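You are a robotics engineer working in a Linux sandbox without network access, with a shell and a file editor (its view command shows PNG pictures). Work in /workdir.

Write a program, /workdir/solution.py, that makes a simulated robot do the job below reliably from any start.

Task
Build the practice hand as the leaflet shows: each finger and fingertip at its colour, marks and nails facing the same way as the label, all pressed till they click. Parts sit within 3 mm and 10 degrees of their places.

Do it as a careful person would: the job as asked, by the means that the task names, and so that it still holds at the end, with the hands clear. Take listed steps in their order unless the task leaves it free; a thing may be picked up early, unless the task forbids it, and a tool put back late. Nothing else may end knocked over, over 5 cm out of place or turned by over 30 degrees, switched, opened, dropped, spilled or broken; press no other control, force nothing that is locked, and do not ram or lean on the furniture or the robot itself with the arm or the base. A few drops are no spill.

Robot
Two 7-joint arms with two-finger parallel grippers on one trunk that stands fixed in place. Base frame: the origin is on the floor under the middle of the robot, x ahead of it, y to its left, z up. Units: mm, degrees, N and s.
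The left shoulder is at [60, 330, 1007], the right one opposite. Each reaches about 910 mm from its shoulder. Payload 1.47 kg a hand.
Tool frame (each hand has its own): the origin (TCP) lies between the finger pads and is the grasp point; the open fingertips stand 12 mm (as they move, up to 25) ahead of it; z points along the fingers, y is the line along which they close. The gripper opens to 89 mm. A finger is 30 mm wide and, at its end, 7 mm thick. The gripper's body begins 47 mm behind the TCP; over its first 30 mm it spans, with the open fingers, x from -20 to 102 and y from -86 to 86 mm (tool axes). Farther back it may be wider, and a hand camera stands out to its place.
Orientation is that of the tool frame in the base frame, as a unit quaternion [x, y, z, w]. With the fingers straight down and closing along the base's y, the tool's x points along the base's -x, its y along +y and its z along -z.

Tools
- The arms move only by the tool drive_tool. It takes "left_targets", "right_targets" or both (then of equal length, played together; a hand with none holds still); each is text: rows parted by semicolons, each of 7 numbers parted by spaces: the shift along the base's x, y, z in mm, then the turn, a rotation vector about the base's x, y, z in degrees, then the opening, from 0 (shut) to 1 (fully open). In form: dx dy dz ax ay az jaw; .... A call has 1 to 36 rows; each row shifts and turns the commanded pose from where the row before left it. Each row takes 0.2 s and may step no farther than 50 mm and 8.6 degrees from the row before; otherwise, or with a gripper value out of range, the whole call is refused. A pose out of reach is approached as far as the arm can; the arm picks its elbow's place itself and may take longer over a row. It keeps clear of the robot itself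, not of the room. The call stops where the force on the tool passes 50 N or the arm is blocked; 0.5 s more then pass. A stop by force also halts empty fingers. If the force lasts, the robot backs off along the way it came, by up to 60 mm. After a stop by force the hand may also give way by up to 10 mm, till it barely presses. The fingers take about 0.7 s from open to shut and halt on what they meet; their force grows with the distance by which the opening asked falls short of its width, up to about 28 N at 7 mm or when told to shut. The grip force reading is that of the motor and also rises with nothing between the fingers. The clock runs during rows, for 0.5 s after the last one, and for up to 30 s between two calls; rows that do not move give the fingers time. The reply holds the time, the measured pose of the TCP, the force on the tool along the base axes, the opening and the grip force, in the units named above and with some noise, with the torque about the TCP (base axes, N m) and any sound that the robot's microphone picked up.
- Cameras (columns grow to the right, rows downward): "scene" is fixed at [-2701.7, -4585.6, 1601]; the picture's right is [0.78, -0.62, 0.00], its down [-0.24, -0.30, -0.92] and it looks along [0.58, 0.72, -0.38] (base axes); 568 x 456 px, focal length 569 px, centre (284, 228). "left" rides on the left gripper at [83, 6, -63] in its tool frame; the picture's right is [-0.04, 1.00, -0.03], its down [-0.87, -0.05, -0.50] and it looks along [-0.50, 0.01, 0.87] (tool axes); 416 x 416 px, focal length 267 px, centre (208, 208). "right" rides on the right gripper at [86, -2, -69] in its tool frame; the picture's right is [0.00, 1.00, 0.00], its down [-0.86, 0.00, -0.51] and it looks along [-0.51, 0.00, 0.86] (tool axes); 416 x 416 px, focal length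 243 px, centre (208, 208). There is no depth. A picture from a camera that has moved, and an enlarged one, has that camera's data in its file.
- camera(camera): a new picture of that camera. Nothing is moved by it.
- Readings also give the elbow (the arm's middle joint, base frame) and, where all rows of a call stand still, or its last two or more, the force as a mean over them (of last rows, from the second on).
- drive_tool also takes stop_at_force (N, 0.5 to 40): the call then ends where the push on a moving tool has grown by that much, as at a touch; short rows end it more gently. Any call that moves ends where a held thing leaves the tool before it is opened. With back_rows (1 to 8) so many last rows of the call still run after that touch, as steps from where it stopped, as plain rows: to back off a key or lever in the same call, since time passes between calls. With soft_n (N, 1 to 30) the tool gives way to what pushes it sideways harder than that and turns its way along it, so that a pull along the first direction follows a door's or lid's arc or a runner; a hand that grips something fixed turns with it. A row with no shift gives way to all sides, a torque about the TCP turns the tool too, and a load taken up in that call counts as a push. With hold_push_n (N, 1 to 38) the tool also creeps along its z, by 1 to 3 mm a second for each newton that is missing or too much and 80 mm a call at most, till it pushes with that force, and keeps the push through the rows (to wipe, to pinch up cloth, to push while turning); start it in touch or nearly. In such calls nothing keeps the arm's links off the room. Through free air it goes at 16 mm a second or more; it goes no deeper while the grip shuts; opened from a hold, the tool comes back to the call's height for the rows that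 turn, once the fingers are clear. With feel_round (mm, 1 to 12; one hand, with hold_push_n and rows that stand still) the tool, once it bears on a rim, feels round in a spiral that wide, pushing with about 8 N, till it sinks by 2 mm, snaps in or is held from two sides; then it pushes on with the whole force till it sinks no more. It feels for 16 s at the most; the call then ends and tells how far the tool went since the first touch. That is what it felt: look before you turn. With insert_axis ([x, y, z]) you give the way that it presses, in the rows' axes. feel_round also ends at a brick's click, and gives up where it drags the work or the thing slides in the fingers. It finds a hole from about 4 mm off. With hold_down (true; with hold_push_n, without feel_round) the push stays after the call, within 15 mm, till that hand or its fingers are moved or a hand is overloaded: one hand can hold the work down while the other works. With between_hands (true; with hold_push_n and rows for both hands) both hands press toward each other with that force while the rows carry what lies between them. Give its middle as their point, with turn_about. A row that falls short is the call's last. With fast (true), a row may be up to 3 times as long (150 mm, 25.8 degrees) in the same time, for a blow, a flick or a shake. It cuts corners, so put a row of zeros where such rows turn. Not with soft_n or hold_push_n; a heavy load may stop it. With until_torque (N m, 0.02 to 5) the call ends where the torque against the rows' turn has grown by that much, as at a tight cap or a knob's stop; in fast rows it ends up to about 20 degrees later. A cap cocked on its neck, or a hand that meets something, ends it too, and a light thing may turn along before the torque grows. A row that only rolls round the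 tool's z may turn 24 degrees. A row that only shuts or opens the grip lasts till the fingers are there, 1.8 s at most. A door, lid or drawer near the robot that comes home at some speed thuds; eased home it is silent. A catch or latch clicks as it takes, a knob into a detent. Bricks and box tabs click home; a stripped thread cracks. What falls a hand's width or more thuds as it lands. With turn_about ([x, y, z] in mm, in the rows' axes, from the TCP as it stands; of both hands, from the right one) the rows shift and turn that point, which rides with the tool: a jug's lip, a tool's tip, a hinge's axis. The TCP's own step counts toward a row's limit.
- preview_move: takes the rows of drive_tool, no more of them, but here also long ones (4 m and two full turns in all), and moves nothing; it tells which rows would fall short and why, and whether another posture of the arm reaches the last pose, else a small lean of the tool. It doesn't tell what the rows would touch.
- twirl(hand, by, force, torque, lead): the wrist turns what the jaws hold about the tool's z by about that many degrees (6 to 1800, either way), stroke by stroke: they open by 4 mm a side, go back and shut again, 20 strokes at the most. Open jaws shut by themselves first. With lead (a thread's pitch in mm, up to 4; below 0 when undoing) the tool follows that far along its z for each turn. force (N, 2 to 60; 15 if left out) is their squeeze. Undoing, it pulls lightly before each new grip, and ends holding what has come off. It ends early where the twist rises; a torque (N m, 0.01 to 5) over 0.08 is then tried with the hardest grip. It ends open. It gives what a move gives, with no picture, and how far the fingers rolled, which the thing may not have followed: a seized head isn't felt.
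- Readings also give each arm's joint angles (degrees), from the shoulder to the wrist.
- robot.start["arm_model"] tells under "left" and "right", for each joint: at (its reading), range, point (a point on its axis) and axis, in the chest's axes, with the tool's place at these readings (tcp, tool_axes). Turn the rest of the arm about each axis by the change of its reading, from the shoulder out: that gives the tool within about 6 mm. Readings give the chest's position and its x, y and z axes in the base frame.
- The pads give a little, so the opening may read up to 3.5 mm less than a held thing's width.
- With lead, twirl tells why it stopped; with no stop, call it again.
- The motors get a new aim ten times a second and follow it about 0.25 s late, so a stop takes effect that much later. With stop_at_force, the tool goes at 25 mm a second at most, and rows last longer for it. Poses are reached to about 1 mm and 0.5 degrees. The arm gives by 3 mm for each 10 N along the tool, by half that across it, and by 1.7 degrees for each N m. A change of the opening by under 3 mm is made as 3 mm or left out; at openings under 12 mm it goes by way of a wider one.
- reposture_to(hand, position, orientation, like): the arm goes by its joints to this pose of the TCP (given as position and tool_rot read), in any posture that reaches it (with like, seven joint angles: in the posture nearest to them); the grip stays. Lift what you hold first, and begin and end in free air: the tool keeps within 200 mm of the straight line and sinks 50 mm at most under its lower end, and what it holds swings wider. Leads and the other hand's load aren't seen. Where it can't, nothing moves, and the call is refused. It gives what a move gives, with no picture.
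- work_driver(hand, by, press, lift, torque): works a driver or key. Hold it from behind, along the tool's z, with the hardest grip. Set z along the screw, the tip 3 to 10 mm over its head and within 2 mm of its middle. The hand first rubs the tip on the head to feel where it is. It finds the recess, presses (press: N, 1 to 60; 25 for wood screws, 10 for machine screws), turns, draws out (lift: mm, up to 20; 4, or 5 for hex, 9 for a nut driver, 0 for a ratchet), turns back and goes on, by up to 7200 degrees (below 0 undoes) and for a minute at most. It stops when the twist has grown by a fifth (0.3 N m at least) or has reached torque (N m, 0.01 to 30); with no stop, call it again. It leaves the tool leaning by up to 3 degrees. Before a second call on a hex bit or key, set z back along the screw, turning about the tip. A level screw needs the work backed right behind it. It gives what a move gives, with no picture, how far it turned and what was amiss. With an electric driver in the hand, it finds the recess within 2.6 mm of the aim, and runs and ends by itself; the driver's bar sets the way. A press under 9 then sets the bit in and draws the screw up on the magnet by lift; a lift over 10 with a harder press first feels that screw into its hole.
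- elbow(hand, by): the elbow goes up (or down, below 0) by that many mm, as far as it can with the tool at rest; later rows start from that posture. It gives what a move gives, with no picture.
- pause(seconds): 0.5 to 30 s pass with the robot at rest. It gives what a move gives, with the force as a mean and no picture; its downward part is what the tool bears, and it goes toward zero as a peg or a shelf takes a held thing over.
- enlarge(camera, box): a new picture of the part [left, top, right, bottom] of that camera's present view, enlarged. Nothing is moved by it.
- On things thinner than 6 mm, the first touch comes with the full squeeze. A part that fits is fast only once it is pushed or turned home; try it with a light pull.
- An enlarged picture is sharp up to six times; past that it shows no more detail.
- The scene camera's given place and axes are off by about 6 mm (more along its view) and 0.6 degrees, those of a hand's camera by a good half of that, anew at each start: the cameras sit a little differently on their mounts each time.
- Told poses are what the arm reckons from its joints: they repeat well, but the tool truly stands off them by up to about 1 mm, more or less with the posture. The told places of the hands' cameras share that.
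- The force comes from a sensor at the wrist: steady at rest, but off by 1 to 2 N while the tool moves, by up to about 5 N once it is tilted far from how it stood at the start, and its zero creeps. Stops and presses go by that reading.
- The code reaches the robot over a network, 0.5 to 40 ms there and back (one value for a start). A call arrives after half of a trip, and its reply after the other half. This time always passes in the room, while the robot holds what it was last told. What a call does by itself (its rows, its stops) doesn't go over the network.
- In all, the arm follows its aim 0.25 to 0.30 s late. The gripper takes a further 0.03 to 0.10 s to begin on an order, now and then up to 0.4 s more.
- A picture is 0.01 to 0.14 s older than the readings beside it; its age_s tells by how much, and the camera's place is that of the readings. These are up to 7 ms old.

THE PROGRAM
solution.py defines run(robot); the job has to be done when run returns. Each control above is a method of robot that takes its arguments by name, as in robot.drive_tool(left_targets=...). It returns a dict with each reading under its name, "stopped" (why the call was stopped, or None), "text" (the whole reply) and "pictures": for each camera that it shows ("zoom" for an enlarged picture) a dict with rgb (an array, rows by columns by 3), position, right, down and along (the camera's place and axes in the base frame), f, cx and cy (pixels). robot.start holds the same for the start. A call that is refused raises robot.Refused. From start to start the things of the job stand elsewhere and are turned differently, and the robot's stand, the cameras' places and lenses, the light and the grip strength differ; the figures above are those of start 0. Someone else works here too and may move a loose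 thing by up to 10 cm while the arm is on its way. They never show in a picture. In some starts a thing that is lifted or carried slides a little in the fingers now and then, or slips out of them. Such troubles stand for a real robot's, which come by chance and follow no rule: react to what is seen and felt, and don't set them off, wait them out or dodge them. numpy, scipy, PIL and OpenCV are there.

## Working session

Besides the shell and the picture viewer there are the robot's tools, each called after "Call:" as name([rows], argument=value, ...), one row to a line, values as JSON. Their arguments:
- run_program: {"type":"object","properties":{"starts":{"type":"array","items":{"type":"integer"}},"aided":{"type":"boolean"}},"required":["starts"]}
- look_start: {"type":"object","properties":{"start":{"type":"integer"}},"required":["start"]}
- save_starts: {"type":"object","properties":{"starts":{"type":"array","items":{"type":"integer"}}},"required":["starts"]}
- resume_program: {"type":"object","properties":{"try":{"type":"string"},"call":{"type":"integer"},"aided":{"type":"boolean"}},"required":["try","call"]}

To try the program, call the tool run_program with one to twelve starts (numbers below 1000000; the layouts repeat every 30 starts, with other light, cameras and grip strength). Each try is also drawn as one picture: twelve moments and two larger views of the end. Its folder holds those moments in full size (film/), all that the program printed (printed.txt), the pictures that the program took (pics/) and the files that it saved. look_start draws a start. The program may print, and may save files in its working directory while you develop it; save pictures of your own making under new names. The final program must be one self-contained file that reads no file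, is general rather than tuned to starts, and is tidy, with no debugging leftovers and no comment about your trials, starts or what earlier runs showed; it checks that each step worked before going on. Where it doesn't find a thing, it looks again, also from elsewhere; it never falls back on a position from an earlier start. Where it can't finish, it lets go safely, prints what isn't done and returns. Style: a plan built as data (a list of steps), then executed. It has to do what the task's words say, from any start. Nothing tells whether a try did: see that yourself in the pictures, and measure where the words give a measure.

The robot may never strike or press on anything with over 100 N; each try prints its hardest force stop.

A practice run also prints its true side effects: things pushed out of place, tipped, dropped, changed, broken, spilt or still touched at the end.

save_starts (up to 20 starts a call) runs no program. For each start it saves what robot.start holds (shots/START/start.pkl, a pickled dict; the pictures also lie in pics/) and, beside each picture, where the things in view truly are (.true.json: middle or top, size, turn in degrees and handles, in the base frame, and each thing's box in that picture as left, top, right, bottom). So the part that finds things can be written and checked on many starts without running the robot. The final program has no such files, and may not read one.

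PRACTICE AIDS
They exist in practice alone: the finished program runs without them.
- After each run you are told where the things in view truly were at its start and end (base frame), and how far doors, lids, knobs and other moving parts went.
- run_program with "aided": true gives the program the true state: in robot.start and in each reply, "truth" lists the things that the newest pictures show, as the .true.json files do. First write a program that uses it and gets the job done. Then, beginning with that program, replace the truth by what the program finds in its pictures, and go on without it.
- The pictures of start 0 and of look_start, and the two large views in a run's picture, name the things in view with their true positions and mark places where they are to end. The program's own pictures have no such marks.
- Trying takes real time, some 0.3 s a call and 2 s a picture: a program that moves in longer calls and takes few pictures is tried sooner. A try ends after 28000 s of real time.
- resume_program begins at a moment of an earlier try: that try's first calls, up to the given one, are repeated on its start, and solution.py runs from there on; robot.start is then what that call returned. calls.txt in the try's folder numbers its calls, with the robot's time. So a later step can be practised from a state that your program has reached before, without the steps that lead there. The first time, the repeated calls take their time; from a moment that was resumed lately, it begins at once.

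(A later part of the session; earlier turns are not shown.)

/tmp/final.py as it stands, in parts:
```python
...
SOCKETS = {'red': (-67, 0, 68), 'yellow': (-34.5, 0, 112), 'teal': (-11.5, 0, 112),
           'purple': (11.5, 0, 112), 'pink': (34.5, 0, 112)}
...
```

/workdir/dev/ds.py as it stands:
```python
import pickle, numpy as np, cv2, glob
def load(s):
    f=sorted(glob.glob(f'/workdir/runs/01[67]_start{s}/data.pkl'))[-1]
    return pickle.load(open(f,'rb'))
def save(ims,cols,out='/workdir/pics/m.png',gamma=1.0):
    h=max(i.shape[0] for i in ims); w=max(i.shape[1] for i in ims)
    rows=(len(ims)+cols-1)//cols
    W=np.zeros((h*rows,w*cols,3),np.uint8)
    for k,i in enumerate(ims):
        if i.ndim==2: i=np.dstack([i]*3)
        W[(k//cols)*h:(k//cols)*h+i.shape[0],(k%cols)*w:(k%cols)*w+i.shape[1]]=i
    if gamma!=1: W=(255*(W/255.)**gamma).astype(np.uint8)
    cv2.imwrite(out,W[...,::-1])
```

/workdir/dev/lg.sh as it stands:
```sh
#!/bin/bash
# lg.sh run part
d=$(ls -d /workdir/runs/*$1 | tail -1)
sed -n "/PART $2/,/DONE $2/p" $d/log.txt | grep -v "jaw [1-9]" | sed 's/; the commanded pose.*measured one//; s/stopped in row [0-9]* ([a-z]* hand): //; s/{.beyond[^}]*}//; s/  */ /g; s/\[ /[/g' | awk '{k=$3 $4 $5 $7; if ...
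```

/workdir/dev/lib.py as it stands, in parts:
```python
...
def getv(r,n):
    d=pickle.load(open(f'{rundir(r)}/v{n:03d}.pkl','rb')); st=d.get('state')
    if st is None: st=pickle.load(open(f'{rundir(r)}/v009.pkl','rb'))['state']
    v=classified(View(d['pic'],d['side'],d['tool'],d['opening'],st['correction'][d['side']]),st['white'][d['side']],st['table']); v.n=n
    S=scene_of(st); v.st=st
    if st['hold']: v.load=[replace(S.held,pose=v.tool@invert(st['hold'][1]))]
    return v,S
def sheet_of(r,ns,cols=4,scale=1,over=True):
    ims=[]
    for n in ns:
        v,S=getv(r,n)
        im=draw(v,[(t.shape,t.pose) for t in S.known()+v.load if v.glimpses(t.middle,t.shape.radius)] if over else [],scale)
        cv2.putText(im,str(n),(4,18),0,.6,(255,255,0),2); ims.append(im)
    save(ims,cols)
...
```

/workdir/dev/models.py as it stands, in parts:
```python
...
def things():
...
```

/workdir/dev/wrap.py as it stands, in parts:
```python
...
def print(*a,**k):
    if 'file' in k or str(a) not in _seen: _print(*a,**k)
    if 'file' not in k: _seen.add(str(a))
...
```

Call:
run_program(starts=[163,164,165,166,167,168,169,170,171,173,174,175], aided=true)

```text
start 163: the program ran to its end; ended at 1044 s after 467 calls; force stops 0; side effects: none; picture: runs/063_start163/film.png
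truly, at the start (base frame, mm): practice hand stand middle [652.0, -29.0, 778.0], turned -71.0 degrees; plastic palm middle [722.0, 100.0, 817.0], turned 165.0 degrees; plastic thumb middle [738.0, -189.0, 764.0], turned -171.0 degrees; plastic index finger middle [618.0, -220.0, 796.0], turned 67.0 degrees; plastic long finger middle [612.0, -367.0, 802.0], turned -101.0 degrees; plastic ring finger middle [651.0, -171.0, 799.0], turned -107.0 degrees; plastic little finger middle [700.0, -317.0, 764.0], turned -64.0 degrees; red fingertip middle [573.0, -209.0, 778.0], turned 78.0 degrees; yellow fingertip middle [561.0, -361.0, 769.0], turned 74.0 degrees; teal fingertip middle [580.0, -294.0, 769.0], turned 20.0 degrees; purple fingertip middle [582.0, -170.0, 769.0], turned -102.0 degrees; pink fingertip middle [534.0, -233.0, 769.0], turned 37.0 degrees; pink parts board middle [592.0, -262.0, 764.0], turned -101.0 degrees
truly, at the end (base frame, mm): practice hand stand middle [651.0, -28.0, 778.0], turned -70.0 degrees; plastic palm middle [646.0, -13.0, 835.0], turned -70.0 degrees; plastic thumb middle [629.0, 35.0, 862.0], turned -68.0 degrees; plastic index finger middle [640.0, 4.0, 914.0], turned -68.0 degrees; plastic long finger middle [647.0, -17.0, 919.0], turned -71.0 degrees; plastic ring finger middle [655.0, -39.0, 916.0], turned -69.0 degrees; plastic little finger middle [663.0, -61.0, 909.0], turned -69.0 degrees; red fingertip middle [628.0, 34.0, 898.0], turned -67.0 degrees; yellow fingertip middle [639.0, 4.0, 959.0], turned -69.0 degrees; teal fingertip middle [647.0, -18.0, 967.0], turned -69.0 degrees; purple fingertip middle [655.0, -40.0, 963.0], turned -69.0 degrees; pink fingertip middle [663.0, -61.0, 947.0], turned -69.0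 degrees
truly, parts that move: acetone pump slides from 0 (shut) to 8 (open) mm: -0 at the start, -0 to -0 on the way, -0 at the end
yellow finger: the yellow finger is no longer in the grip
All steps are done.
real 1505s cpu 197s 302MB

start 164: the program ran to its end; ended at 672 s after 270 calls; force stops 0; side effects: ph long on the floor; picture: runs/063_start164/film.png
truly, at the start (base frame, mm): practice hand stand middle [698.0, 1.0, 790.0], turned -69.0 degrees; plastic palm middle [749.0, 256.0, 790.0], turned -111.0 degrees; plastic thumb middle [533.0, -321.0, 782.0], turned 65.0 degrees; plastic index finger middle [627.0, -120.0, 782.0], turned 130.0 degrees; plastic long finger middle [632.0, -329.0, 814.0], turned -101.0 degrees; plastic ring finger middle [661.0, -181.0, 812.0], turned 88.0 degrees; plastic little finger middle [687.0, -226.0, 782.0], turned -47.0 degrees; red fingertip middle [547.0, -191.0, 781.0], turned -27.0 degrees; yellow fingertip middle [561.0, -130.0, 781.0], turned -69.0 degrees; teal fingertip middle [605.0, -207.0, 781.0], turned -106.0 degrees; purple fingertip middle [537.0, -238.0, 781.0], turned -142.0 degrees; pink fingertip middle [587.0, -261.0, 781.0], turned -152.0 degrees; pink parts board middle [612.0, -223.0, 777.0], turned -101.0 degrees; cotton pad middle [780.0, -403.0, 771.0], its own corners [[751.0, -373.0, 770.0], [749.0, -423.0, 770.0], [809.0, -434.0, 770.0], [811.0, -384.0, 770.0]], 100% lying open; cotton pad middle [797.0, -336.0, 771.0], its own corners [[773.0, -301.0, 770.0], [763.0, -350.0, 770.0], [820.0, -371.0, 770.0], [830.0, -322.0, 770.0]], 100% lying open; instrument tray middle [689.0, -569.0, 782.0], turned -55.0 degrees
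truly, at the end (base frame, mm): practice hand stand middle [648.0, -17.0, 790.0], turned -61.0 degrees; plastic palm middle [641.0, -3.0, 847.0], turned -61.0 degrees; plastic index finger middle [627.0, -120.0, 782.0], turned 129.0 degrees; plastic long finger middle [154.0, -632.0, 16.0], turned 76.0 degrees; plastic ring finger middle [661.0, -181.0, 812.0], turned 88.0 degrees; plastic little finger middle [687.0, -226.0, 782.0], turned -48.0 degrees; red fingertip middle [547.0, -191.0, 781.0], turned -27.0 degrees; yellow fingertip middle [561.0, -131.0, 781.0], turned -69.0 degrees; teal fingertip middle [605.0, -208.0, 781.0], turned -106.0 degrees; purple fingertip middle [537.0, -238.0, 781.0], turned -143.0 degrees; pink fingertip middle [586.0, -261.0, 781.0], turned -152.0 degrees
palm: the pads met something on their way down
palm: it would not go in
teal finger: it did not click
 take
    side, grip, room = self.line_up(part)
                       ~~~~~~~~~~~~^^^^^^
  File "solution.py", line 2076, in line_up
    self.make_way(part)
    ~~~~~~~~~~~~~^^^^^^
  File "solution.py", line 2288, in make_way
    pushes = loosening_pushes(scene, part)
  File "solution.py", line 1583, in loosening_pushes
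    shifts = free_shifts(scene, thing, 40)
  File "solution.py", line 1554, in free_shifts
    free &= scene.inland[cells(moved[:, :, low])].min(-1) > min(scene.inland[cells(points[low])].min(), -10 if thing.flat else 40)
            ~~~~~~~~~~~~~~~~~~~~~~~~~~~~~~~~~~~~~~~~~^^^^
    return umr_minimum(a, axis, None, out, keepdims, initial, where)
ValueError: zero-size array to reduction operation minimum which has no identity

Stopped: zero-size array to reduction operation minimum which has no identity. Not done: fit part teal finger, fit part yellow finger, fit part red finger, fit part pink finger, fit part purple finger, fit part teal tip, fit part yellow tip, fit part red tip, fit part pink tip, fit part purple tip, put stand back, inspect
real 1059s cpu 138s 275MB

start 165: the program ran to its end; ended at 1493 s after 644 calls; force stops 0; side effects: none; picture: runs/063_start165/film.png
truly, at the start (base frame, mm): practice hand stand middle [695.0, 114.0, 789.0], turned 165.0 degrees; plastic palm middle [644.0, 419.0, 789.0], turned -53.0 degrees; plastic thumb middle [779.0, -83.0, 775.0], turned 145.0 degrees; plastic index finger middle [720.0, -14.0, 781.0], turned -3.0 degrees; plastic long finger middle [704.0, -228.0, 813.0], turned 93.0 degrees; plastic ring finger middle [696.0, -79.0, 811.0], turned -87.0 degrees; plastic little finger middle [734.0, -158.0, 781.0], turned -140.0 degrees; red fingertip middle [617.0, -21.0, 780.0], turned 54.0 degrees; yellow fingertip middle [654.0, -203.0, 780.0], turned 62.0 degrees; teal fingertip middle [585.0, -129.0, 780.0], turned -83.0 degrees; purple fingertip middle [607.0, -201.0, 790.0], turned 96.0 degrees; pink fingertip middle [631.0, -57.0, 780.0], turned 123.0 degrees; pink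 parts board middle [659.0, -131.0, 776.0], turned -87.0 degrees
truly, at the end (base frame, mm): practice hand stand middle [657.0, 123.0, 789.0], turned 161.0 degrees; plastic palm middle [672.0, 118.0, 846.0], turned 161.0 degrees; plastic thumb middle [721.0, 102.0, 874.0], turned 161.0 degrees; plastic index finger middle [690.0, 112.0, 926.0], turned 162.0 degrees; plastic long finger middle [668.0, 120.0, 930.0], turned 162.0 degrees; plastic ring finger middle [646.0, 127.0, 928.0], turned 162.0 degrees; plastic little finger middle [624.0, 134.0, 920.0], turned 161.0 degrees; red fingertip middle [721.0, 102.0, 910.0], turned 160.0 degrees; yellow fingertip middle [690.0, 113.0, 970.0], turned 161.0 degrees; teal fingertip middle [668.0, 120.0, 979.0], turned 161.0 degrees; purple fingertip middle [647.0, 127.0, 974.0], turned 161.0 degrees; pink fingertip middle [625.0, 135.0, 959.0], turned 162.0 degrees
truly, parts that move: acetone pump slides from 0 (shut) to 8 (open) mm: -0 at the start, -0 to -0 on the way, -0 at the end
All steps are done.
real 1883s cpu 228s 297MB

start 166: the program ran to its end; ended at 1240 s after 548 calls; force stops 0; side effects: none; picture: runs/063_start166/film.png
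truly, at the start (base frame, mm): practice hand stand middle [681.0, 228.0, 792.0], turned -27.0 degrees; plastic palm middle [635.0, 453.0, 791.0], turned 50.0 degrees; plastic thumb middle [600.0, -169.0, 777.0], turned -4.0 degrees; plastic index finger middle [631.0, 112.0, 783.0], turned 41.0 degrees; plastic long finger middle [687.0, 60.0, 816.0], turned 103.0 degrees; plastic ring finger middle [722.0, -86.0, 813.0], turned 108.0 degrees; plastic little finger middle [699.0, 12.0, 806.0], turned -83.0 degrees; red fingertip middle [607.0, 30.0, 792.0], turned 115.0 degrees; yellow fingertip middle [603.0, -46.0, 783.0], turned 94.0 degrees; teal fingertip middle [584.0, 97.0, 783.0], turned 95.0 degrees; purple fingertip middle [613.0, -89.0, 783.0], turned -128.0 degrees; pink fingertip middle [598.0, -17.0, 792.0], turned 96.0 degrees; grey parts board middle [623.0, 420.0, 778.0], turned -77.0 degrees; pink parts board middle [660.0, 2.0, 778.0], turned -77.0 degrees; gel brush middle [801.0, 133.0, 773.0], turned -85.0 degrees
truly, at the end (base frame, mm): practice hand stand middle [681.0, 228.0, 792.0], turned -27.0 degrees; plastic palm middle [667.0, 236.0, 849.0], turned -28.0 degrees; plastic thumb middle [622.0, 260.0, 876.0], turned -28.0 degrees; plastic index finger middle [651.0, 245.0, 928.0], turned -28.0 degrees; plastic long finger middle [671.0, 234.0, 933.0], turned -28.0 degrees; plastic ring finger middle [691.0, 223.0, 930.0], turned -28.0 degrees; plastic little finger middle [712.0, 212.0, 923.0], turned -27.0 degrees; red fingertip middle [622.0, 260.0, 913.0], turned -29.0 degrees; yellow fingertip middle [651.0, 244.0, 973.0], turned -27.0 degrees; teal fingertip middle [671.0, 233.0, 981.0], turned -27.0 degrees; purple fingertip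 middle [691.0, 222.0, 976.0], turned -27.0 degrees; pink fingertip middle [711.0, 212.0, 961.0], turned -28.0 degrees
purple tip: it has shifted in the grip
All steps are done.
real 1648s cpu 204s 290MB

start 167: the program ran to its end; ended at 1770 s after 782 calls; force stops 0; side effects: ph ring tip on the floor; picture: runs/063_start167/film.png
truly, at the start (base frame, mm): practice hand stand middle [592.0, 92.0, 774.0], turned 76.0 degrees; plastic palm middle [697.0, 332.0, 774.0], turned -154.0 degrees; plastic thumb middle [564.0, -255.0, 760.0], turned -106.0 degrees; plastic index finger middle [622.0, -33.0, 766.0], turned -101.0 degrees; plastic long finger middle [716.0, -237.0, 798.0], turned 98.0 degrees; plastic ring finger middle [694.0, -88.0, 796.0], turned -82.0 degrees; plastic little finger middle [732.0, -154.0, 766.0], turned 164.0 degrees; red fingertip middle [606.0, -111.0, 765.0], turned -173.0 degrees; yellow fingertip middle [574.0, -66.0, 765.0], turned -140.0 degrees; teal fingertip middle [624.0, -182.0, 765.0], turned 83.0 degrees; purple fingertip middle [562.0, -173.0, 759.0], turned 110.0 degrees; pink fingertip middle [615.0, -229.0, 765.0], turned 138.0 degrees; pink parts board middle [662.0, -144.0, 761.0], turned -82.0 degrees; grey parts board middle [674.0, 280.0, 760.0], turned -98.0 degrees
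truly, at the end (base frame, mm): practice hand stand middle [593.0, 91.0, 774.0], turned 74.0 degrees; plastic palm middle [589.0, 76.0, 831.0], turned 74.0 degrees; plastic index finger middle [583.0, 58.0, 911.0], turned 74.0 degrees; plastic ring finger middle [596.0, 102.0, 913.0], turned 73.0 degrees; plastic little finger middle [603.0, 124.0, 905.0], turned 74.0 degrees; red fingertip middle [574.0, 26.0, 895.0], turned 75.0 degrees; yellow fingertip middle [584.0, 57.0, 955.0], turned 73.0 degrees; teal fingertip middle [590.0, 80.0, 964.0], turned 73.0 degrees; purple fingertip middle [256.0, -640.0, 0.0], turned 8.0 degrees
purple tip: the purple tip is no longer in the grip
Stopped: the purple tip is nowhere to be seen. Not done: fit part purple tip, put stand back, inspect
real 2100s cpu 268s 289MB

start 168: the program ran to its end; ended at 1384 s after 586 calls; force stops 0; side effects: none; picture: runs/063_start168/film.png
truly, at the start (base frame, mm): practice hand stand middle [647.0, 114.0, 792.0], turned -105.0 degrees; plastic palm middle [632.0, 344.0, 791.0], turned 101.0 degrees; plastic thumb middle [551.0, -205.0, 784.0], turned 13.0 degrees; plastic index finger middle [729.0, -47.0, 778.0], turned 141.0 degrees; plastic long finger middle [611.0, -224.0, 816.0], turned -97.0 degrees; plastic ring finger middle [639.0, -76.0, 813.0], turned 79.0 degrees; plastic little finger middle [657.0, -174.0, 783.0], turned 158.0 degrees; red fingertip middle [580.0, -66.0, 783.0], turned 13.0 degrees; yellow fingertip middle [578.0, -200.0, 783.0], turned 69.0 degrees; teal fingertip middle [507.0, -185.0, 783.0], turned 144.0 degrees; purple fingertip middle [544.0, -5.0, 783.0], turned 57.0 degrees; pink fingertip middle [529.0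, -73.0, 783.0], turned -88.0 degrees; pink parts board middle [590.0, -118.0, 778.0], turned -101.0 degrees; cotton pad middle [774.0, -283.0, 772.0], its own corners [[741.0, -256.0, 772.0], [745.0, -306.0, 772.0], [805.0, -310.0, 772.0], [802.0, -260.0, 772.0]], 100% lying open; instrument tray middle [747.0, -446.0, 784.0], turned -99.0 degrees; cotton pad middle [783.0, -215.0, 773.0], its own corners [[756.0, -182.0, 772.0], [751.0, -232.0, 772.0], [810.0, -247.0, 772.0], [815.0, -197.0, 772.0]], 100% lying open
truly, at the end (base frame, mm): practice hand stand middle [645.0, 114.0, 792.0], turned -104.0 degrees; plastic palm middle [648.0, 129.0, 849.0], turned -104.0 degrees; plastic thumb middle [661.0, 179.0, 877.0], turned -104.0 degrees; plastic index finger middle [653.0, 147.0, 929.0], turned -104.0 degrees; plastic long finger middle [647.0, 125.0, 933.0], turned -104.0 degrees; plastic ring finger middle [642.0, 103.0, 931.0], turned -103.0 degrees; plastic little finger middle [636.0, 80.0, 923.0], turned -103.0 degrees; red fingertip middle [660.0, 179.0, 913.0], turned -105.0 degrees; yellow fingertip middle [653.0, 148.0, 973.0], turned -102.0 degrees; teal fingertip middle [647.0, 125.0, 982.0], turned -103.0 degrees; purple fingertip middle [642.0, 103.0, 977.0], turned -104.0 degrees; pink fingertip middle [636.0, 80.0, 962.0], turned -101.0 degrees
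truly, parts that move: acetone pump slides from 0 (shut) to 8 (open) mm: -0 at the start, -0 to -0 on the way, -0 at the end
purple tip: the purple tip is no longer in the grip
All steps are done.
real 1790s cpu 227s 291MB

start 169: the program ran to its end; ended at 1613 s after 689 calls; force stops 0; side effects: none; picture: runs/063_start169/film.png
truly, at the start (base frame, mm): practice hand stand middle [720.0, 101.0, 777.0], turned -83.0 degrees; plastic palm middle [748.0, 227.0, 816.0], turned 167.0 degrees; plastic thumb middle [633.0, -317.0, 763.0], turned -98.0 degrees; plastic index finger middle [764.0, -17.0, 766.0], turned 48.0 degrees; plastic long finger middle [710.0, -215.0, 801.0], turned 86.0 degrees; plastic ring finger middle [708.0, -65.0, 798.0], turned 91.0 degrees; plastic little finger middle [680.0, -169.0, 768.0], turned 164.0 degrees; red fingertip middle [635.0, -177.0, 768.0], turned -115.0 degrees; yellow fingertip middle [681.0, -84.0, 768.0], turned 168.0 degrees; teal fingertip middle [595.0, -77.0, 768.0], turned -119.0 degrees; purple fingertip middle [597.0, -208.0, 768.0], turned 178.0 degrees; pink fingertip middle [669.0, -31.0, 768.0], turned 62.0 degrees; grey parts board middle [691.0, 280.0, 763.0], turned -86.0 degrees; pink parts board middle [669.0, -116.0, 763.0], turned -89.0 degrees; practice nail middle [858.0, 287.0, 765.0], turned -74.0 degrees
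truly, at the end (base frame, mm): practice hand stand middle [689.0, 113.0, 777.0], turned -89.0 degrees; plastic palm middle [689.0, 129.0, 834.0], turned -89.0 degrees; plastic thumb middle [688.0, 180.0, 861.0], turned -92.0 degrees; plastic index finger middle [689.0, 148.0, 913.0], turned -89.0 degrees; plastic long finger middle [689.0, 125.0, 918.0], turned -91.0 degrees; plastic ring finger middle [690.0, 102.0, 915.0], turned -88.0 degrees; plastic little finger middle [690.0, 79.0, 908.0], turned -90.0 degrees; red fingertip middle [688.0, 181.0, 898.0], turned -89.0 degrees; yellow fingertip middle [688.0, 148.0, 958.0], turned -89.0 degrees; teal fingertip middle [689.0, 125.0, 967.0], turned -90.0 degrees; purple fingertip middle [689.0, 102.0, 962.0], turned -88.0 degrees; pink fingertip middle [690.0, 79.0, 946.0], turned -88.0 degrees
truly, parts that move: acetone pump slides from 0 (shut) to 8 (open) mm: -0 at the start, -0 to -0 on the way, -0 at the end
pink finger: there was no room to take it
All steps are done.
real 1954s cpu 240s 289MB

start 170: the program ran to its end; ended at 1254 s after 531 calls; force stops 0; side effects: none; picture: runs/063_start170/film.png
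truly, at the start (base frame, mm): practice hand stand middle [599.0, 315.0, 783.0], turned 15.0 degrees; plastic palm middle [481.0, 566.0, 782.0], turned 39.0 degrees; plastic thumb middle [709.0, 57.0, 769.0], turned -68.0 degrees; plastic index finger middle [686.0, 169.0, 772.0], turned 69.0 degrees; plastic long finger middle [627.0, -2.0, 807.0], turned -80.0 degrees; plastic ring finger middle [623.0, 148.0, 804.0], turned -95.0 degrees; plastic little finger middle [624.0, 98.0, 797.0], turned 87.0 degrees; red fingertip middle [577.0, 144.0, 774.0], turned -64.0 degrees; yellow fingertip middle [590.0, -78.0, 768.0], turned -75.0 degrees; teal fingertip middle [584.0, 221.0, 774.0], turned 99.0 degrees; purple fingertip middle [586.0, 47.0, 774.0], turned 153.0 degrees; pink fingertip middle [572.0, 110.0, 774.0], turned -91.0 degrees; pink parts board middle [584.0, 97.0, 769.0], turned -89.0 degrees; grey parts board middle [514.0, 505.0, 769.0], turned -99.0 degrees; cotton pad middle [802.0, 36.0, 764.0], its own corners [[766.0, 59.0, 763.0], [776.0, 10.0, 763.0], [837.0, 14.0, 763.0], [827.0, 63.0, 763.0]], 100% lying open; cotton pad middle [814.0, -32.0, 763.0], its own corners [[775.0, -16.0, 763.0], [794.0, -62.0, 763.0], [853.0, -48.0, 763.0], [834.0, -1.0, 763.0]], 100% lying open
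truly, at the end (base frame, mm): practice hand stand middle [598.0, 314.0, 783.0], turned 13.0 degrees; plastic palm middle [583.0, 310.0, 840.0], turned 13.0 degrees; plastic thumb middle [533.0, 298.0, 868.0], turned 13.0 degrees; plastic index finger middle [565.0, 306.0, 920.0], turned 13.0 degrees; plastic long finger middle [587.0, 311.0, 924.0], turned 16.0 degrees; plastic ring finger middle [609.0, 316.0, 922.0], turned 13.0 degrees; plastic little finger middle [632.0, 321.0, 914.0], turned 12.0 degrees; red fingertip middle [533.0, 298.0, 904.0], turned 14.0 degrees; yellow fingertip middle [565.0, 305.0, 964.0], turned 14.0 degrees; teal fingertip middle [587.0, 311.0, 973.0], turned 14.0 degrees; purple fingertip middle [610.0, 316.0, 968.0], turned 13.0 degrees; pink fingertip middle [632.0, 321.0, 953.0], turned 12.0 degrees; grey parts board middle [514.0, 505.0, 769.0], turned -99.0 degrees
truly, parts that move: acetone pump slides from 0 (shut) to 8 (open) mm: -0 at the start, -0 to -0 on the way, -0 at the end
All steps are done.
real 1641s cpu 217s 297MB

start 171: the program ran to its end; ended at 1281 s after 555 calls; force stops 0; side effects: none; picture: runs/063_start171/film.png
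truly, at the start (base frame, mm): practice hand stand middle [612.0, 41.0, 784.0], turned -82.0 degrees; plastic palm middle [609.0, 248.0, 781.0], turned 64.0 degrees; plastic thumb middle [606.0, -123.0, 775.0], turned -73.0 degrees; plastic index finger middle [690.0, -100.0, 803.0], turned 92.0 degrees; plastic long finger middle [670.0, -300.0, 807.0], turned -93.0 degrees; plastic ring finger middle [665.0, -155.0, 804.0], turned 91.0 degrees; plastic little finger middle [764.0, -248.0, 769.0], turned -32.0 degrees; red fingertip middle [655.0, -82.0, 775.0], turned -172.0 degrees; yellow fingertip middle [612.0, -363.0, 769.0], turned -45.0 degrees; teal fingertip middle [656.0, -246.0, 775.0], turned 110.0 degrees; purple fingertip middle [575.0, -169.0, 775.0], turned 176.0 degrees; pink fingertip middle [630.0, -155.0, 775.0], turned -153.0 degrees; pink parts board middle [653.0, -201.0, 770.0], turned -88.0 degrees; grey parts board middle [723.0, 235.0, 770.0], turned -131.0 degrees
truly, at the end (base frame, mm): practice hand stand middle [613.0, 40.0, 784.0], turned -84.0 degrees; plastic palm middle [612.0, 55.0, 841.0], turned -84.0 degrees; plastic thumb middle [606.0, 106.0, 869.0], turned -84.0 degrees; plastic index finger middle [610.0, 74.0, 921.0], turned -85.0 degrees; plastic long finger middle [612.0, 51.0, 925.0], turned -87.0 degrees; plastic ring finger middle [615.0, 28.0, 923.0], turned -86.0 degrees; plastic little finger middle [617.0, 5.0, 915.0], turned -82.0 degrees; red fingertip middle [606.0, 106.0, 905.0], turned -83.0 degrees; yellow fingertip middle [609.0, 74.0, 965.0], turned -84.0 degrees; teal fingertip middle [612.0, 51.0, 974.0], turned -83.0 degrees; purple fingertip middle [615.0, 28.0, 969.0], turned -84.0 degrees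; pink fingertip middle [617.0, 5.0, 954.0], turned -82.0 degrees
palm: the palm is no longer in the grip
All steps are done.
real 1722s cpu 224s 297MB

start 173: the program ran to its end; ended at 1678 s after 716 calls; force stops 0; side effects: none; picture: runs/063_start173/film.png
truly, at the start (base frame, mm): practice hand stand middle [709.0, 214.0, 791.0], turned 160.0 degrees; plastic palm middle [579.0, 471.0, 790.0], turned 155.0 degrees; plastic thumb middle [669.0, -77.0, 782.0], turned -47.0 degrees; plastic index finger middle [760.0, 59.0, 782.0], turned 176.0 degrees; plastic long finger middle [694.0, -126.0, 815.0], turned -99.0 degrees; plastic ring finger middle [719.0, 22.0, 812.0], turned -99.0 degrees; plastic little finger middle [676.0, 6.0, 782.0], turned 136.0 degrees; red fingertip middle [644.0, 16.0, 791.0], turned 85.0 degrees; yellow fingertip middle [574.0, -141.0, 782.0], turned -68.0 degrees; teal fingertip middle [590.0, 120.0, 776.0], turned 67.0 degrees; purple fingertip middle [608.0, 6.0, 782.0], turned 110.0 degrees; pink fingertip middle [633.0, -30.0, 782.0], turned 140.0 degrees; grey parts board middle [618.0, 432.0, 777.0], turned -59.0 degrees
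truly, at the end (base frame, mm): practice hand stand middle [670.0, 214.0, 791.0], turned 166.0 degrees; plastic palm middle [685.0, 210.0, 848.0], turned 165.0 degrees; plastic thumb middle [734.0, 196.0, 875.0], turned 165.0 degrees; plastic index finger middle [703.0, 205.0, 927.0], turned 165.0 degrees; plastic long finger middle [681.0, 211.0, 932.0], turned 167.0 degrees; plastic ring finger middle [659.0, 217.0, 929.0], turned 164.0 degrees; plastic little finger middle [637.0, 223.0, 922.0], turned 163.0 degrees; red fingertip middle [735.0, 197.0, 912.0], turned 165.0 degrees; yellow fingertip middle [703.0, 205.0, 971.0], turned 164.0 degrees; teal fingertip middle [681.0, 211.0, 981.0], turned 165.0 degrees; purple fingertip middle [659.0, 217.0, 976.0], turned 164.0 degrees; pink fingertip middle [637.0, 223.0, 961.0], turned 164.0 degrees
truly, parts that move: acetone pump slides from 0 (shut) to 8 (open) mm: -0 at the start, -0 to -0 on the way, -0 at the end
yellow finger: there was no room to take it
All steps are done.
real 2057s cpu 251s 374MB

start 174: the program ran to its end; ended at 1627 s after 666 calls; force stops 0; side effects: none; picture: runs/063_start174/film.png
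truly, at the start (base frame, mm): practice hand stand middle [615.0, 125.0, 781.0], turned -99.0 degrees; plastic palm middle [568.0, 365.0, 780.0], turned 107.0 degrees; plastic thumb middle [757.0, -1.0, 767.0], turned -171.0 degrees; plastic index finger middle [672.0, -30.0, 800.0], turned -83.0 degrees; plastic long finger middle [697.0, -229.0, 805.0], turned -83.0 degrees; plastic ring finger middle [679.0, -80.0, 802.0], turned -87.0 degrees; plastic little finger middle [661.0, -139.0, 772.0], turned -3.0 degrees; red fingertip middle [634.0, -86.0, 772.0], turned -67.0 degrees; yellow fingertip middle [621.0, -147.0, 772.0], turned -39.0 degrees; teal fingertip middle [590.0, -12.0, 781.0], turned 87.0 degrees; purple fingertip middle [611.0, -189.0, 781.0], turned -83.0 degrees; pink fingertip middle [633.0, -255.0, 772.0], turned 61.0 degrees; grey parts board middle [547.0, 321.0, 767.0], turned -90.0 degrees; pink parts board middle [645.0, -134.0, 767.0], turned -83.0 degrees
truly, at the end (base frame, mm): practice hand stand middle [615.0, 125.0, 781.0], turned -99.0 degrees; plastic palm middle [618.0, 140.0, 838.0], turned -99.0 degrees; plastic thumb middle [626.0, 191.0, 865.0], turned -99.0 degrees; plastic index finger middle [621.0, 159.0, 917.0], turned -99.0 degrees; plastic long finger middle [617.0, 136.0, 922.0], turned -100.0 degrees; plastic ring finger middle [613.0, 114.0, 919.0], turned -97.0 degrees; plastic little finger middle [610.0, 91.0, 912.0], turned -99.0 degrees; red fingertip middle [626.0, 192.0, 902.0], turned -100.0 degrees; yellow fingertip middle [620.0, 159.0, 962.0], turned -98.0 degrees; teal fingertip middle [617.0, 136.0, 971.0], turned -100.0 degrees; purple fingertip middle [613.0, 114.0, 966.0], turned -99.0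 degrees; pink fingertip middle [609.0, 91.0, 951.0], turned -99.0 degrees; practice hand leaflet middle [504.0, 683.0, 890.0], turned -77.0 degrees; grey parts board middle [547.0, 321.0, 767.0], turned -90.0 degrees
truly, parts that move: acetone pump slides from 0 (shut) to 8 (open) mm: -0 at the start, -0 to -0 on the way, -0 at the end
palm: it has shifted in the grip
pink finger: there was no room to take it
All steps are done.
real 2019s cpu 307s 399MB

start 175: the program ran to its end; ended at 1189 s after 534 calls; force stops 0; side effects: none; picture: runs/063_start175/film.png
truly, at the start (base frame, mm): practice hand stand middle [639.0, -20.0, 775.0], turned 177.0 degrees; plastic palm middle [660.0, 175.0, 814.0], turned -164.0 degrees; plastic thumb middle [612.0, -333.0, 767.0], turned 123.0 degrees; plastic index finger middle [645.0, -158.0, 767.0], turned -30.0 degrees; plastic long finger middle [646.0, -366.0, 799.0], turned -97.0 degrees; plastic ring finger middle [665.0, -217.0, 797.0], turned -97.0 degrees; plastic little finger middle [623.0, -256.0, 767.0], turned 179.0 degrees; red fingertip middle [527.0, -189.0, 759.0], turned 123.0 degrees; yellow fingertip middle [541.0, -335.0, 766.0], turned 8.0 degrees; teal fingertip middle [564.0, -164.0, 766.0], turned -53.0 degrees; purple fingertip middle [494.0, -257.0, 760.0], turned -41.0 degrees; pink fingertip middle [545.0, -233.0, 766.0], turned 174.0 degrees; grey parts board middle [624.0, 207.0, 761.0], turned -101.0 degrees; pink parts board middle [619.0, -261.0, 762.0], turned -97.0 degrees
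truly, at the end (base frame, mm): practice hand stand middle [602.0, -33.0, 775.0], turned -179.0 degrees; plastic palm middle [617.0, -33.0, 832.0], turned -179.0 degrees; plastic thumb middle [669.0, -32.0, 860.0], turned -179.0 degrees; plastic index finger middle [636.0, -32.0, 912.0], turned -179.0 degrees; plastic long finger middle [613.0, -33.0, 916.0], turned -179.0 degrees; plastic ring finger middle [590.0, -33.0, 914.0], turned -177.0 degrees; plastic little finger middle [567.0, -34.0, 906.0], turned -178.0 degrees; red fingertip middle [669.0, -31.0, 896.0], turned -179.0 degrees; yellow fingertip middle [636.0, -32.0, 956.0], turned -179.0 degrees; teal fingertip middle [613.0, -32.0, 965.0], turned -179.0 degrees; purple fingertip middle [590.0, -33.0, 960.0], turned -178.0 degrees; pink fingertip middle [567.0, -33.0, 945.0], turned -179.0 degrees
truly, parts that move: acetone pump slides from 0 (shut) to 8 (open) mm: -0 at the start, -0 to -0 on the way, -0 at the end
All steps are done.
real 1653s cpu 222s 293MB
```

```bash
cd /workdir; dev/lg.sh 063_start164 "teal finger" | head -60; echo ------; dev/lg.sh 063_start167 "purple tip" | head -50
```

```text
473 c194 PART teal finger
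473 c194 grip right w17 lean 0 twist -12 padend [-0. -8. 34.9] total 1.2
480 c197 see v52 teal finger 0.58 d[0.1 0.1 0.1] r[0.1 0.1 1. ] err[0 0 0]
488 c200 feel None off [0.2 0. -0.6] F [0.3 0. 0.2]
491 c202 jaw 0 -> 17.3 F [0.6 0.2 1.4]
491 c203 inhand v53 0.47 d[0.3 0.3 -0.1] r[-0. -0.6 -0. ] err[0 0 0]
495 c205 next home [642.9 -6.4 903.8] z[0 0 100] yaw-61 lean 0 twist -0 cam low
501 c207 see v54 stand 0.46 d[0. 0.2 -0.4] r[-0. 0. -0.1] 
503 c209 inhand v55 0.38 d[-0.2 0.2 -0.7] r[0.4 0.3 -1.3] err[0 0 0]
503 c209 refine palm d[-0.1 0.5 -0.7] r[0.4 0.2 0. ]
509 c211 feel 10.2 off [0.7 -0.2 10.2] F [0.5 0.2 0.5]
512 c212 push 10 moved [0.7 0.6 -1.3] 0.7deg F [0.4 -0.6 9.6] op 16.7
529 c213 push 10 moved [-2.6 0.2 -1.1] 3.3deg F [-1.4 -4.4 9.8] op 17.3
532 c214 push 10 moved [-0.9 -2. -0.4] 2.2deg F [-0.8 -1.7 9.5] op 17.3
532 c215 see v56 stand 0.49 d[-0.1 -0. -0.2] r[-0. 0. -0.1] 
535 c216 push 16 moved [-0.3 -0.4 -0.1] 0.7deg F [-0.6 -1.4 15.6] op 17.3
538 c217 push 25 moved [-0.1 -0.3 -0.3] 0.8deg F [-0.8 -1.3 24.3] op 17.3
542 c218 push 32 moved [-0.1 -0.3 -0.2] 0.7deg F [-0.8 -0.8 31.1] op 17.3
545 c219 push 38 moved [0.5 -0.6 -1. ] 0.6deg F [-0.8 -1.2 37.1] op 17.3
548 c220 push 3 moved [-4.8 -2.5 -5.2] 2.8deg F [2. 0.3 3.1] op 17.3
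548 c221 ! ['heard: thud, thud, thud']
551 c222 SETBACK it did not click
553 c223 grip right w17 lean 0 twist 149 padend [-4. -6.9 34.9] total 1.9
561 c226 see v57 teal finger -0.14 REJECTED d[1.2 4.8 0.2] r[0.9 7.2 -143.6] err[492 625 915]
580 c235 see v61 stand 0.55 d[0.1 -0.1 -0.5] r[0. -0. 0.4] 
580 c235 see v61 teal finger -0.04 REJECTED d[-0.7 -1.3 0.1] r[-1.7 1.1 6.8] err[489 625 915]
580 c235 see v61 teal finger 0.24 REJECTED d[-24. -5.4 -4.3] r[23.6 66.5 40.2] err[487 622 892]
580 c235 see v61 teal finger -0.04 REJECTED d[-0.7 -1.3 0.1] r[-1.7 1.1 6.8] err[489 625 915]
580 c235 HUNT teal finger [643. -6.6 930.6]
596 c241 see v64 teal finger -0.11 REJECTED d[-1.1 0.9 1.5] r[1.8 1.9 8.9] err[489 626 916]
596 c241 see v64 teal finger 0.37 REJECTED d[-12. -0.7 0.3] r[103.7 37.1 106.1] err[496 611 887]
596 c241 see v64 teal finger -0.11 REJECTED d[-1.1 1.1 1.5] r[2.3 1.9 13.8] err[489 626 916]
616 c249 see v68 stand 0.54 d[0.2 0. 0.3] r[0. -0. -0.] 
616 c249 see v68 teal finger -0.11 REJECTED d[3.1 3.7 0.9] r[7.7 -5.6 16.5] err[489 624 915]
616 c249 see v68 teal finger 0.29 REJECTED d[-11.9 -1.7 -0.9] r[120.6 14.8 113.2] err[494 610 884]
616 c249 see v68 teal finger -0.11 REJECTED d[3.2 3.8 0.9] r[8.9 -4.9 13. ] err[489 624 915]
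632 c255 see v71 teal finger -0.07 REJECTED d[-0.7 0.5 1.5] r[1. 1.7 9. ] err[489 625 916]
632 c255 see v71 teal finger 0.41 d[-12.5 -0.7 0.7] r[46.8 80.3 47.9] err[496 612 888]
649 c263 see v75 stand 0.60 d[-0.2 0.2 -0. ] r[0. -0. -0.2] 
649 c263 see v75 teal finger 0.43 d[6.2 -1.5 4.3] r[0.2 0.5 9.9] err[502 610 883]
649 c263 HUNT teal finger [656.2 -21.8 899.2]
662 c269 see v78 teal finger 0.36 REJECTED d[-0. -0.7 0.7] r[-0.7 -0.9 -1.6] err[502 609 883]
662 c269 see v78 teal finger 0.36 REJECTED d[1.5 -1.3 1.6] r[-1.2 -2.3 8.4] err[503 609 882]
662 c269 see v78 teal finger 0.34 d[-0.1 -0.8 0.8] r[-0.6 -0.9 -4.8] err[502 609 883]
------
1367 c602 PART purple tip
1367 c602 grip right w17 lean 31 twist 3 padend [0.2 1. 10. ] total 19.0
1380 c606 see v120 purple tip 0.63 d[0.4 -0.2 -0.9] r[-1.7 0.4 -0.3] err[0 1 -1]
1380 c606 grip right w17 lean 29 twist 3 padend [0.2 1. 10. ] total 18.9
1388 c609 feel -2.1 off [0.4 0.3 -2.1] F [0.1 -0.4 -0.3]
1390 c611 jaw 0 -> 15.7 F [0.5 -0.1 0.7]
1390 c612 inhand v121 0.18 d[-0. -0.3 -0.1] r[-2. -1.7 -3.4] err[0 1 -1]
1395 c614 next spot [620. -320. 751.2] z[0 0 100] yaw30 lean 59 twist -70 cam high
1401 c616 inhand v122 0.54 d[0.6 0.7 1.7] r[0.3 -1.6 2.1] err[0 1 2]
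1405 c617 feel 4.7 off [0.3 -0.2 4.7] F [0. 0. -0.7]
1407 c618 feel 4.7 off [0.2 0.2 4.7] F [0. 0. -0.8]
1410 c620 grip right w17 lean 10 twist 14 padend [7.9 -2.1 8.6] total 5.5
1418 c624 see v123 purple tip 0.55 d[1.3 2.2 -0.2] r[0.1 -0.6 -3.1] err[1 1 0]
1418 c624 grip right w17 lean 11 twist 11 padend [7.9 -2.1 8.6] total 5.5
1426 c627 feel None off [0.4 0. -0.7] F [0.2 -0.5 -0.9]
1428 c629 jaw 0 -> 16.4 F [0.3 -0.5 -0.9]
1428 c630 inhand v124 0.40 d[-0.2 -0.1 0.1] r[0.8 -1.1 1.8] err[1 1 -1]
1433 c632 next home [596.1 101.2 940.5] z[0 0 100] yaw74 lean 9 twist 18 cam high
1433 c633 ! ['heard: thud']
1433 c633 STOP None the held thing left the tool
1436 c633 push None the held thing left the tool moved [-9.6 159.1 88.8] 16.6deg F [0.2 -0.7 -1.1] op 0.0
1436 c633 SETBACK the purple tip is no longer in the grip
1436 c634 ! ['heard: thud, thud']
1438 c634 SETBACK the purple tip is no longer in the grip
1438 c634 HUNT purple tip [614. -157.9 909.9]
1450 c641 see v127 purple tip -0.39 REJECTED d[0.2 -0.2 0.1] r[-0.6 -1.6 -5.9] err[364 322 769]
1450 c641 see v127 purple tip -1.00 REJECTED None 
1450 c641 see v127 purple tip -0.39 REJECTED d[0.2 -0.2 0.1] r[-0.6 -1.6 -5.9] err[364 322 769]
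1467 c649 see v131 rack 0.80 d[-0.1 -0.7 0.3] r[0.1 -0.2 -0.3] err[0 1 -2]
1480 c655 see v134 purple tip -0.43 REJECTED d[0.1 -0.8 -0.6] r[-0.2 -3.9 2.1] err[363 321 768]
1480 c655 see v134 purple tip -1.00 REJECTED None 
1480 c655 see v134 purple tip -0.43 REJECTED d[0.1 -0.8 -0.6] r[-0.2 -3.9 2.1] err[363 321 768]
1492 c661 see v137 purple tip -0.38 REJECTED d[0.1 -1.1 -0.1] r[-0.4 -0.7 -0.4] err[364 321 769]
1492 c661 see v137 purple tip -1.00 REJECTED None 
1492 c661 see v137 purple tip -0.38 REJECTED d[0.1 -1.1 -0.1] r[-0.4 -0.7 -0.4] err[364 321 769]
1506 c667 see v140 purple tip 0.00 REJECTED d[0. 0. 0.] r[0. 0. 0.] err[364 322 769]
1506 c667 see v140 purple tip -1.00 REJECTED None 
1506 c667 see v140 purple tip 0.00 REJECTED d[0. 0. 0.] r[0. 0. 0.] err[364 322 769]
1520 c673 see v143 purple tip 0.00 REJECTED d[0. 0. 0.] r[0. 0. 0.] err[364 322 769]
1520 c673 see v143 purple tip -1.00 REJECTED None 
1520 c673 see v143 purple tip 0.00 REJECTED d[0. 0. 0.] r[0. 0. 0.] err[364 322 769]
1532 c679 see v146 purple tip -0.42 REJECTED d[-0. -1.7 -0.5] r[-3.5 0.6 -4. ] err[364 322 768]
1532 c679 see v146 purple tip -1.00 REJECTED None 
1532 c679 see v146 purple tip -0.42 REJECTED d[-0. -1.7 -0.5] r[-3.5 0.6 -4. ] err[364 322 768]
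1548 c685 see v149 purple tip 0.00 REJECTED d[0. 0. 0.] r[0. 0. 0.] err[364 322 769]
1548 c685 see v149 purple tip -1.00 REJECTED None 
1548 c685 see v149 purple tip 0.00 REJECTED d[0. 0. 0.] r[0. 0. 0.] err[364 322 769]
1567 c692 see v152 purple tip -0.43 REJECTED d[0.7 -0.6 0.1] r[0.9 -1.6 2.3] err[365 322 769]
1567 c692 see v152 purple tip -1.00 REJECTED None 
1567 c692 see v152 purple tip -0.43 REJECTED d[0.7 -0.6 0.1] r[0.9 -1.6 2.3] err[365 322 769]
```

```bash
cd /workdir; export OMP_NUM_THREADS=1; python3 -c "
exec(open('dev/lib.py').read())
sheet_of('063_start164',[53,54,55,56,57,71],cols=3)
print(SOCKETS, [ (t.name,t.depth) for t in getv('063_start164',55)[1].things.values()])
"; dev/lg.sh 063_start164 "palm" | tail -32; sed -n '/^209 /,/^222 /p;/^210 /p' runs/063_start164/trace.txt; awk '$1>=208 && $1<=222' runs/063_start164/trace.txt
```

```text
{'red': (-67, 0, 68), 'yellow': (-34.5, 0, 112), 'teal': (-11.5, 0, 112), 'purple': (11.5, 0, 112), 'pink': (34.5, 0, 112)} [('rack', 0), ('stand', 0), ('palm', 22), ('palm board', 0), ('red finger', 12), ('yellow finger', 12), ('teal finger', 12), ('purple finger', 12), ('pink finger', 12), ('red tip', 9), ('yellow tip', 9), ('teal tip', 9), ('purple tip', 9), ('pink tip', 9)]
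374 c147 see v42 stand 0.29 d[-1.5 -1. 0.2] r[0. 0. -2.1] 
377 c148 SETBACK it would not go in
379 c149 next stand [651.2 -17.7 792.4] z[0 0 100] yaw119 lean 44 twist -111 cam low
381 c151 see v43 stand 0.48 d[-2. -1.3 -0.2] r[-0. -0. 0.3] 
383 c153 inhand v44 0.42 d[-0.7 3.8 -1. ] r[5.5 0.1 -4.5] err[-3 -3 0]
387 c155 feel 19.2 off [-0.5 -0.8 19.2] F [-0.2 -1.2 -1.4]
390 c156 push 6 moved [-0.8 -0.6 -1.3] 0.6deg F [-0.6 -1.4 3.7] op 54.7
390 c157 STOP None it sank and bears again, or is held from two sides
393 c157 push 6 it sank and bears again, or is held from two sides moved [-0.5 -0.8 -12.3] 0.9deg F [0.1 -1.1 0.4] op 54.7
396 c158 push 6 moved [-0.1 -0.1 -0.1] 0.6deg F [1.3 -1.4 4.2] op 54.7
396 c159 see v45 stand 0.24 REJECTED d[-0.1 -0.2 0.1] r[-0. -0. -0.4] 
399 c160 push 3 moved [0. 0.1 0.2] 0.5deg F [1. -0.5 0.7] op 54.7
412 c168 see v47 palm 0.72 d[1. 0.9 -0.1] r[-0.3 -0.5 0. ] err[0 -1 -1]
412 c168 grip right w29 lean 1 twist 92 padend [-5. 0. 87.7] total 1.3
419 c170 REPOSTURE [12 -29 -19 111 -13 94 -3] got [10 -28 -18 111 -12 94 -4] [381.7, -438.0, 1159.8] 
420 c171 REPOSTURE [-4 -14 -10 100 -7 94 -11] got [-4 -14 -10 100 -7 94 -11] [434.6, -455.2, 1159.3] 
421 c172 REPOSTURE [-19 -3 0 88 0 95 -18] got [-18 -2 -1 88 0 95 -18] [486.8, -473.1, 1160.3] 
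430 c175 see v48 palm 0.58 d[0.8 -0.7 0.1] r[0. 0. -0.1] err[0 0 -1]
430 c175 grip right w29 lean 0 twist 91 padend [-5. 0. 87.7] total 1.3
438 c178 feel None off [0.5 -0.4 -0.2] F [0.2 0. 0.4]
440 c180 jaw 0 -> 28.4 F [0.7 -0.1 0.1]
440 c181 inhand v49 0.45 d[-0.8 0.1 -0.2] r[0.3 0.7 0.2] err[0 0 -1]
444 c183 next home [649.1 -16.5 792.2] z[0 0 100] yaw-61 lean 1 twist -89 cam high
450 c185 see v50 stand 0.44 d[-0.1 -0.5 -0.2] r[0. 0. -0.1] 
452 c187 inhand v51 0.48 d[0. 0.3 0. ] r[0.2 0.1 -0. ] err[0 0 0]
452 c187 refine stand d[-0.1 0. -0.2] r[0. -0. -0.1]
460 c189 feel 0.6 off [0.6 -0.5 0.6] F [0.4 -0.5 0.9]
463 c190 push 16 moved [0.1 -0.6 -0.3] 0.4deg F [-0.5 -0.8 13.7] op 28.4
463 c191 ! ['heard: snap']
466 c191 push 25 moved [-0.3 -0.7 -1.3] 0.1deg F [0.5 -0.8 23.1] op 28.4
469 c192 push 3 moved [0. 0.1 0. ] 0.0deg F [-1.7 -1.6 2.5] op 28.4
473 c194 DONE palm
210 drive right [636.1, -10.3, 981.9] [25 42  7 55 -4 83  1] [0.0, -0.1, 0.2] 17.3
208 drive right [636.4, -9.8, 991.3] [25 42  7 53 -4 85  2] [0.3, 0.2, 0.2] 17.3
210 drive right [636.1, -10.3, 981.9] [25 42  7 55 -4 83  1] [0.0, -0.1, 0.2] 17.3
211 drive right [636.8, -10.8, 974.8] [25 42  7 55 -4 83  1] [0.5, 0.2, 0.5] 17.3
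212 drive right [637.5, -10.2, 973.5] [25 42  7 57 -4 82  1] [0.4, -0.6, 9.6] 16.7
213 drive right [634.9, -10.0, 972.4] [26 41  6 57 -4 82  4] [-1.4, -4.4, 9.8] 17.3
214 drive right [634.0, -12.0, 972.0] [24 38  7 63 -3 77  3] [-0.8, -1.7, 9.5] 17.3
216 drive right [633.7, -12.4, 971.9] [24 37  7 65 -3 76  3] [-0.6, -1.4, 15.6] 17.3
217 drive right [633.6, -12.7, 971.6] [24 36  7 67 -3 74  3] [-0.8, -1.3, 24.3] 17.3
218 drive right [633.5, -13.0, 971.4] [24 35  7 68 -3 73  3] [-0.8, -0.8, 31.1] 17.3
219 drive right [634.0, -13.6, 970.4] [24 35  7 70 -3 71  3] [-0.8, -1.2, 37.1] 17.3
220 drive right [629.2, -16.1, 965.2] [24 36  7 67 -3 75  3] [2.0, 0.3, 3.1] 17.3
221 drive right [628.0, -16.4, 962.9] [24 37  7 66 -3 76  3] [0.3, 0.3, 0.3] 33.1
222 drive right [627.7, -17.0, 1003.5] [24 37  7 59 -3 83  3] [0.5, 0.0, 0.2] 33.1
```

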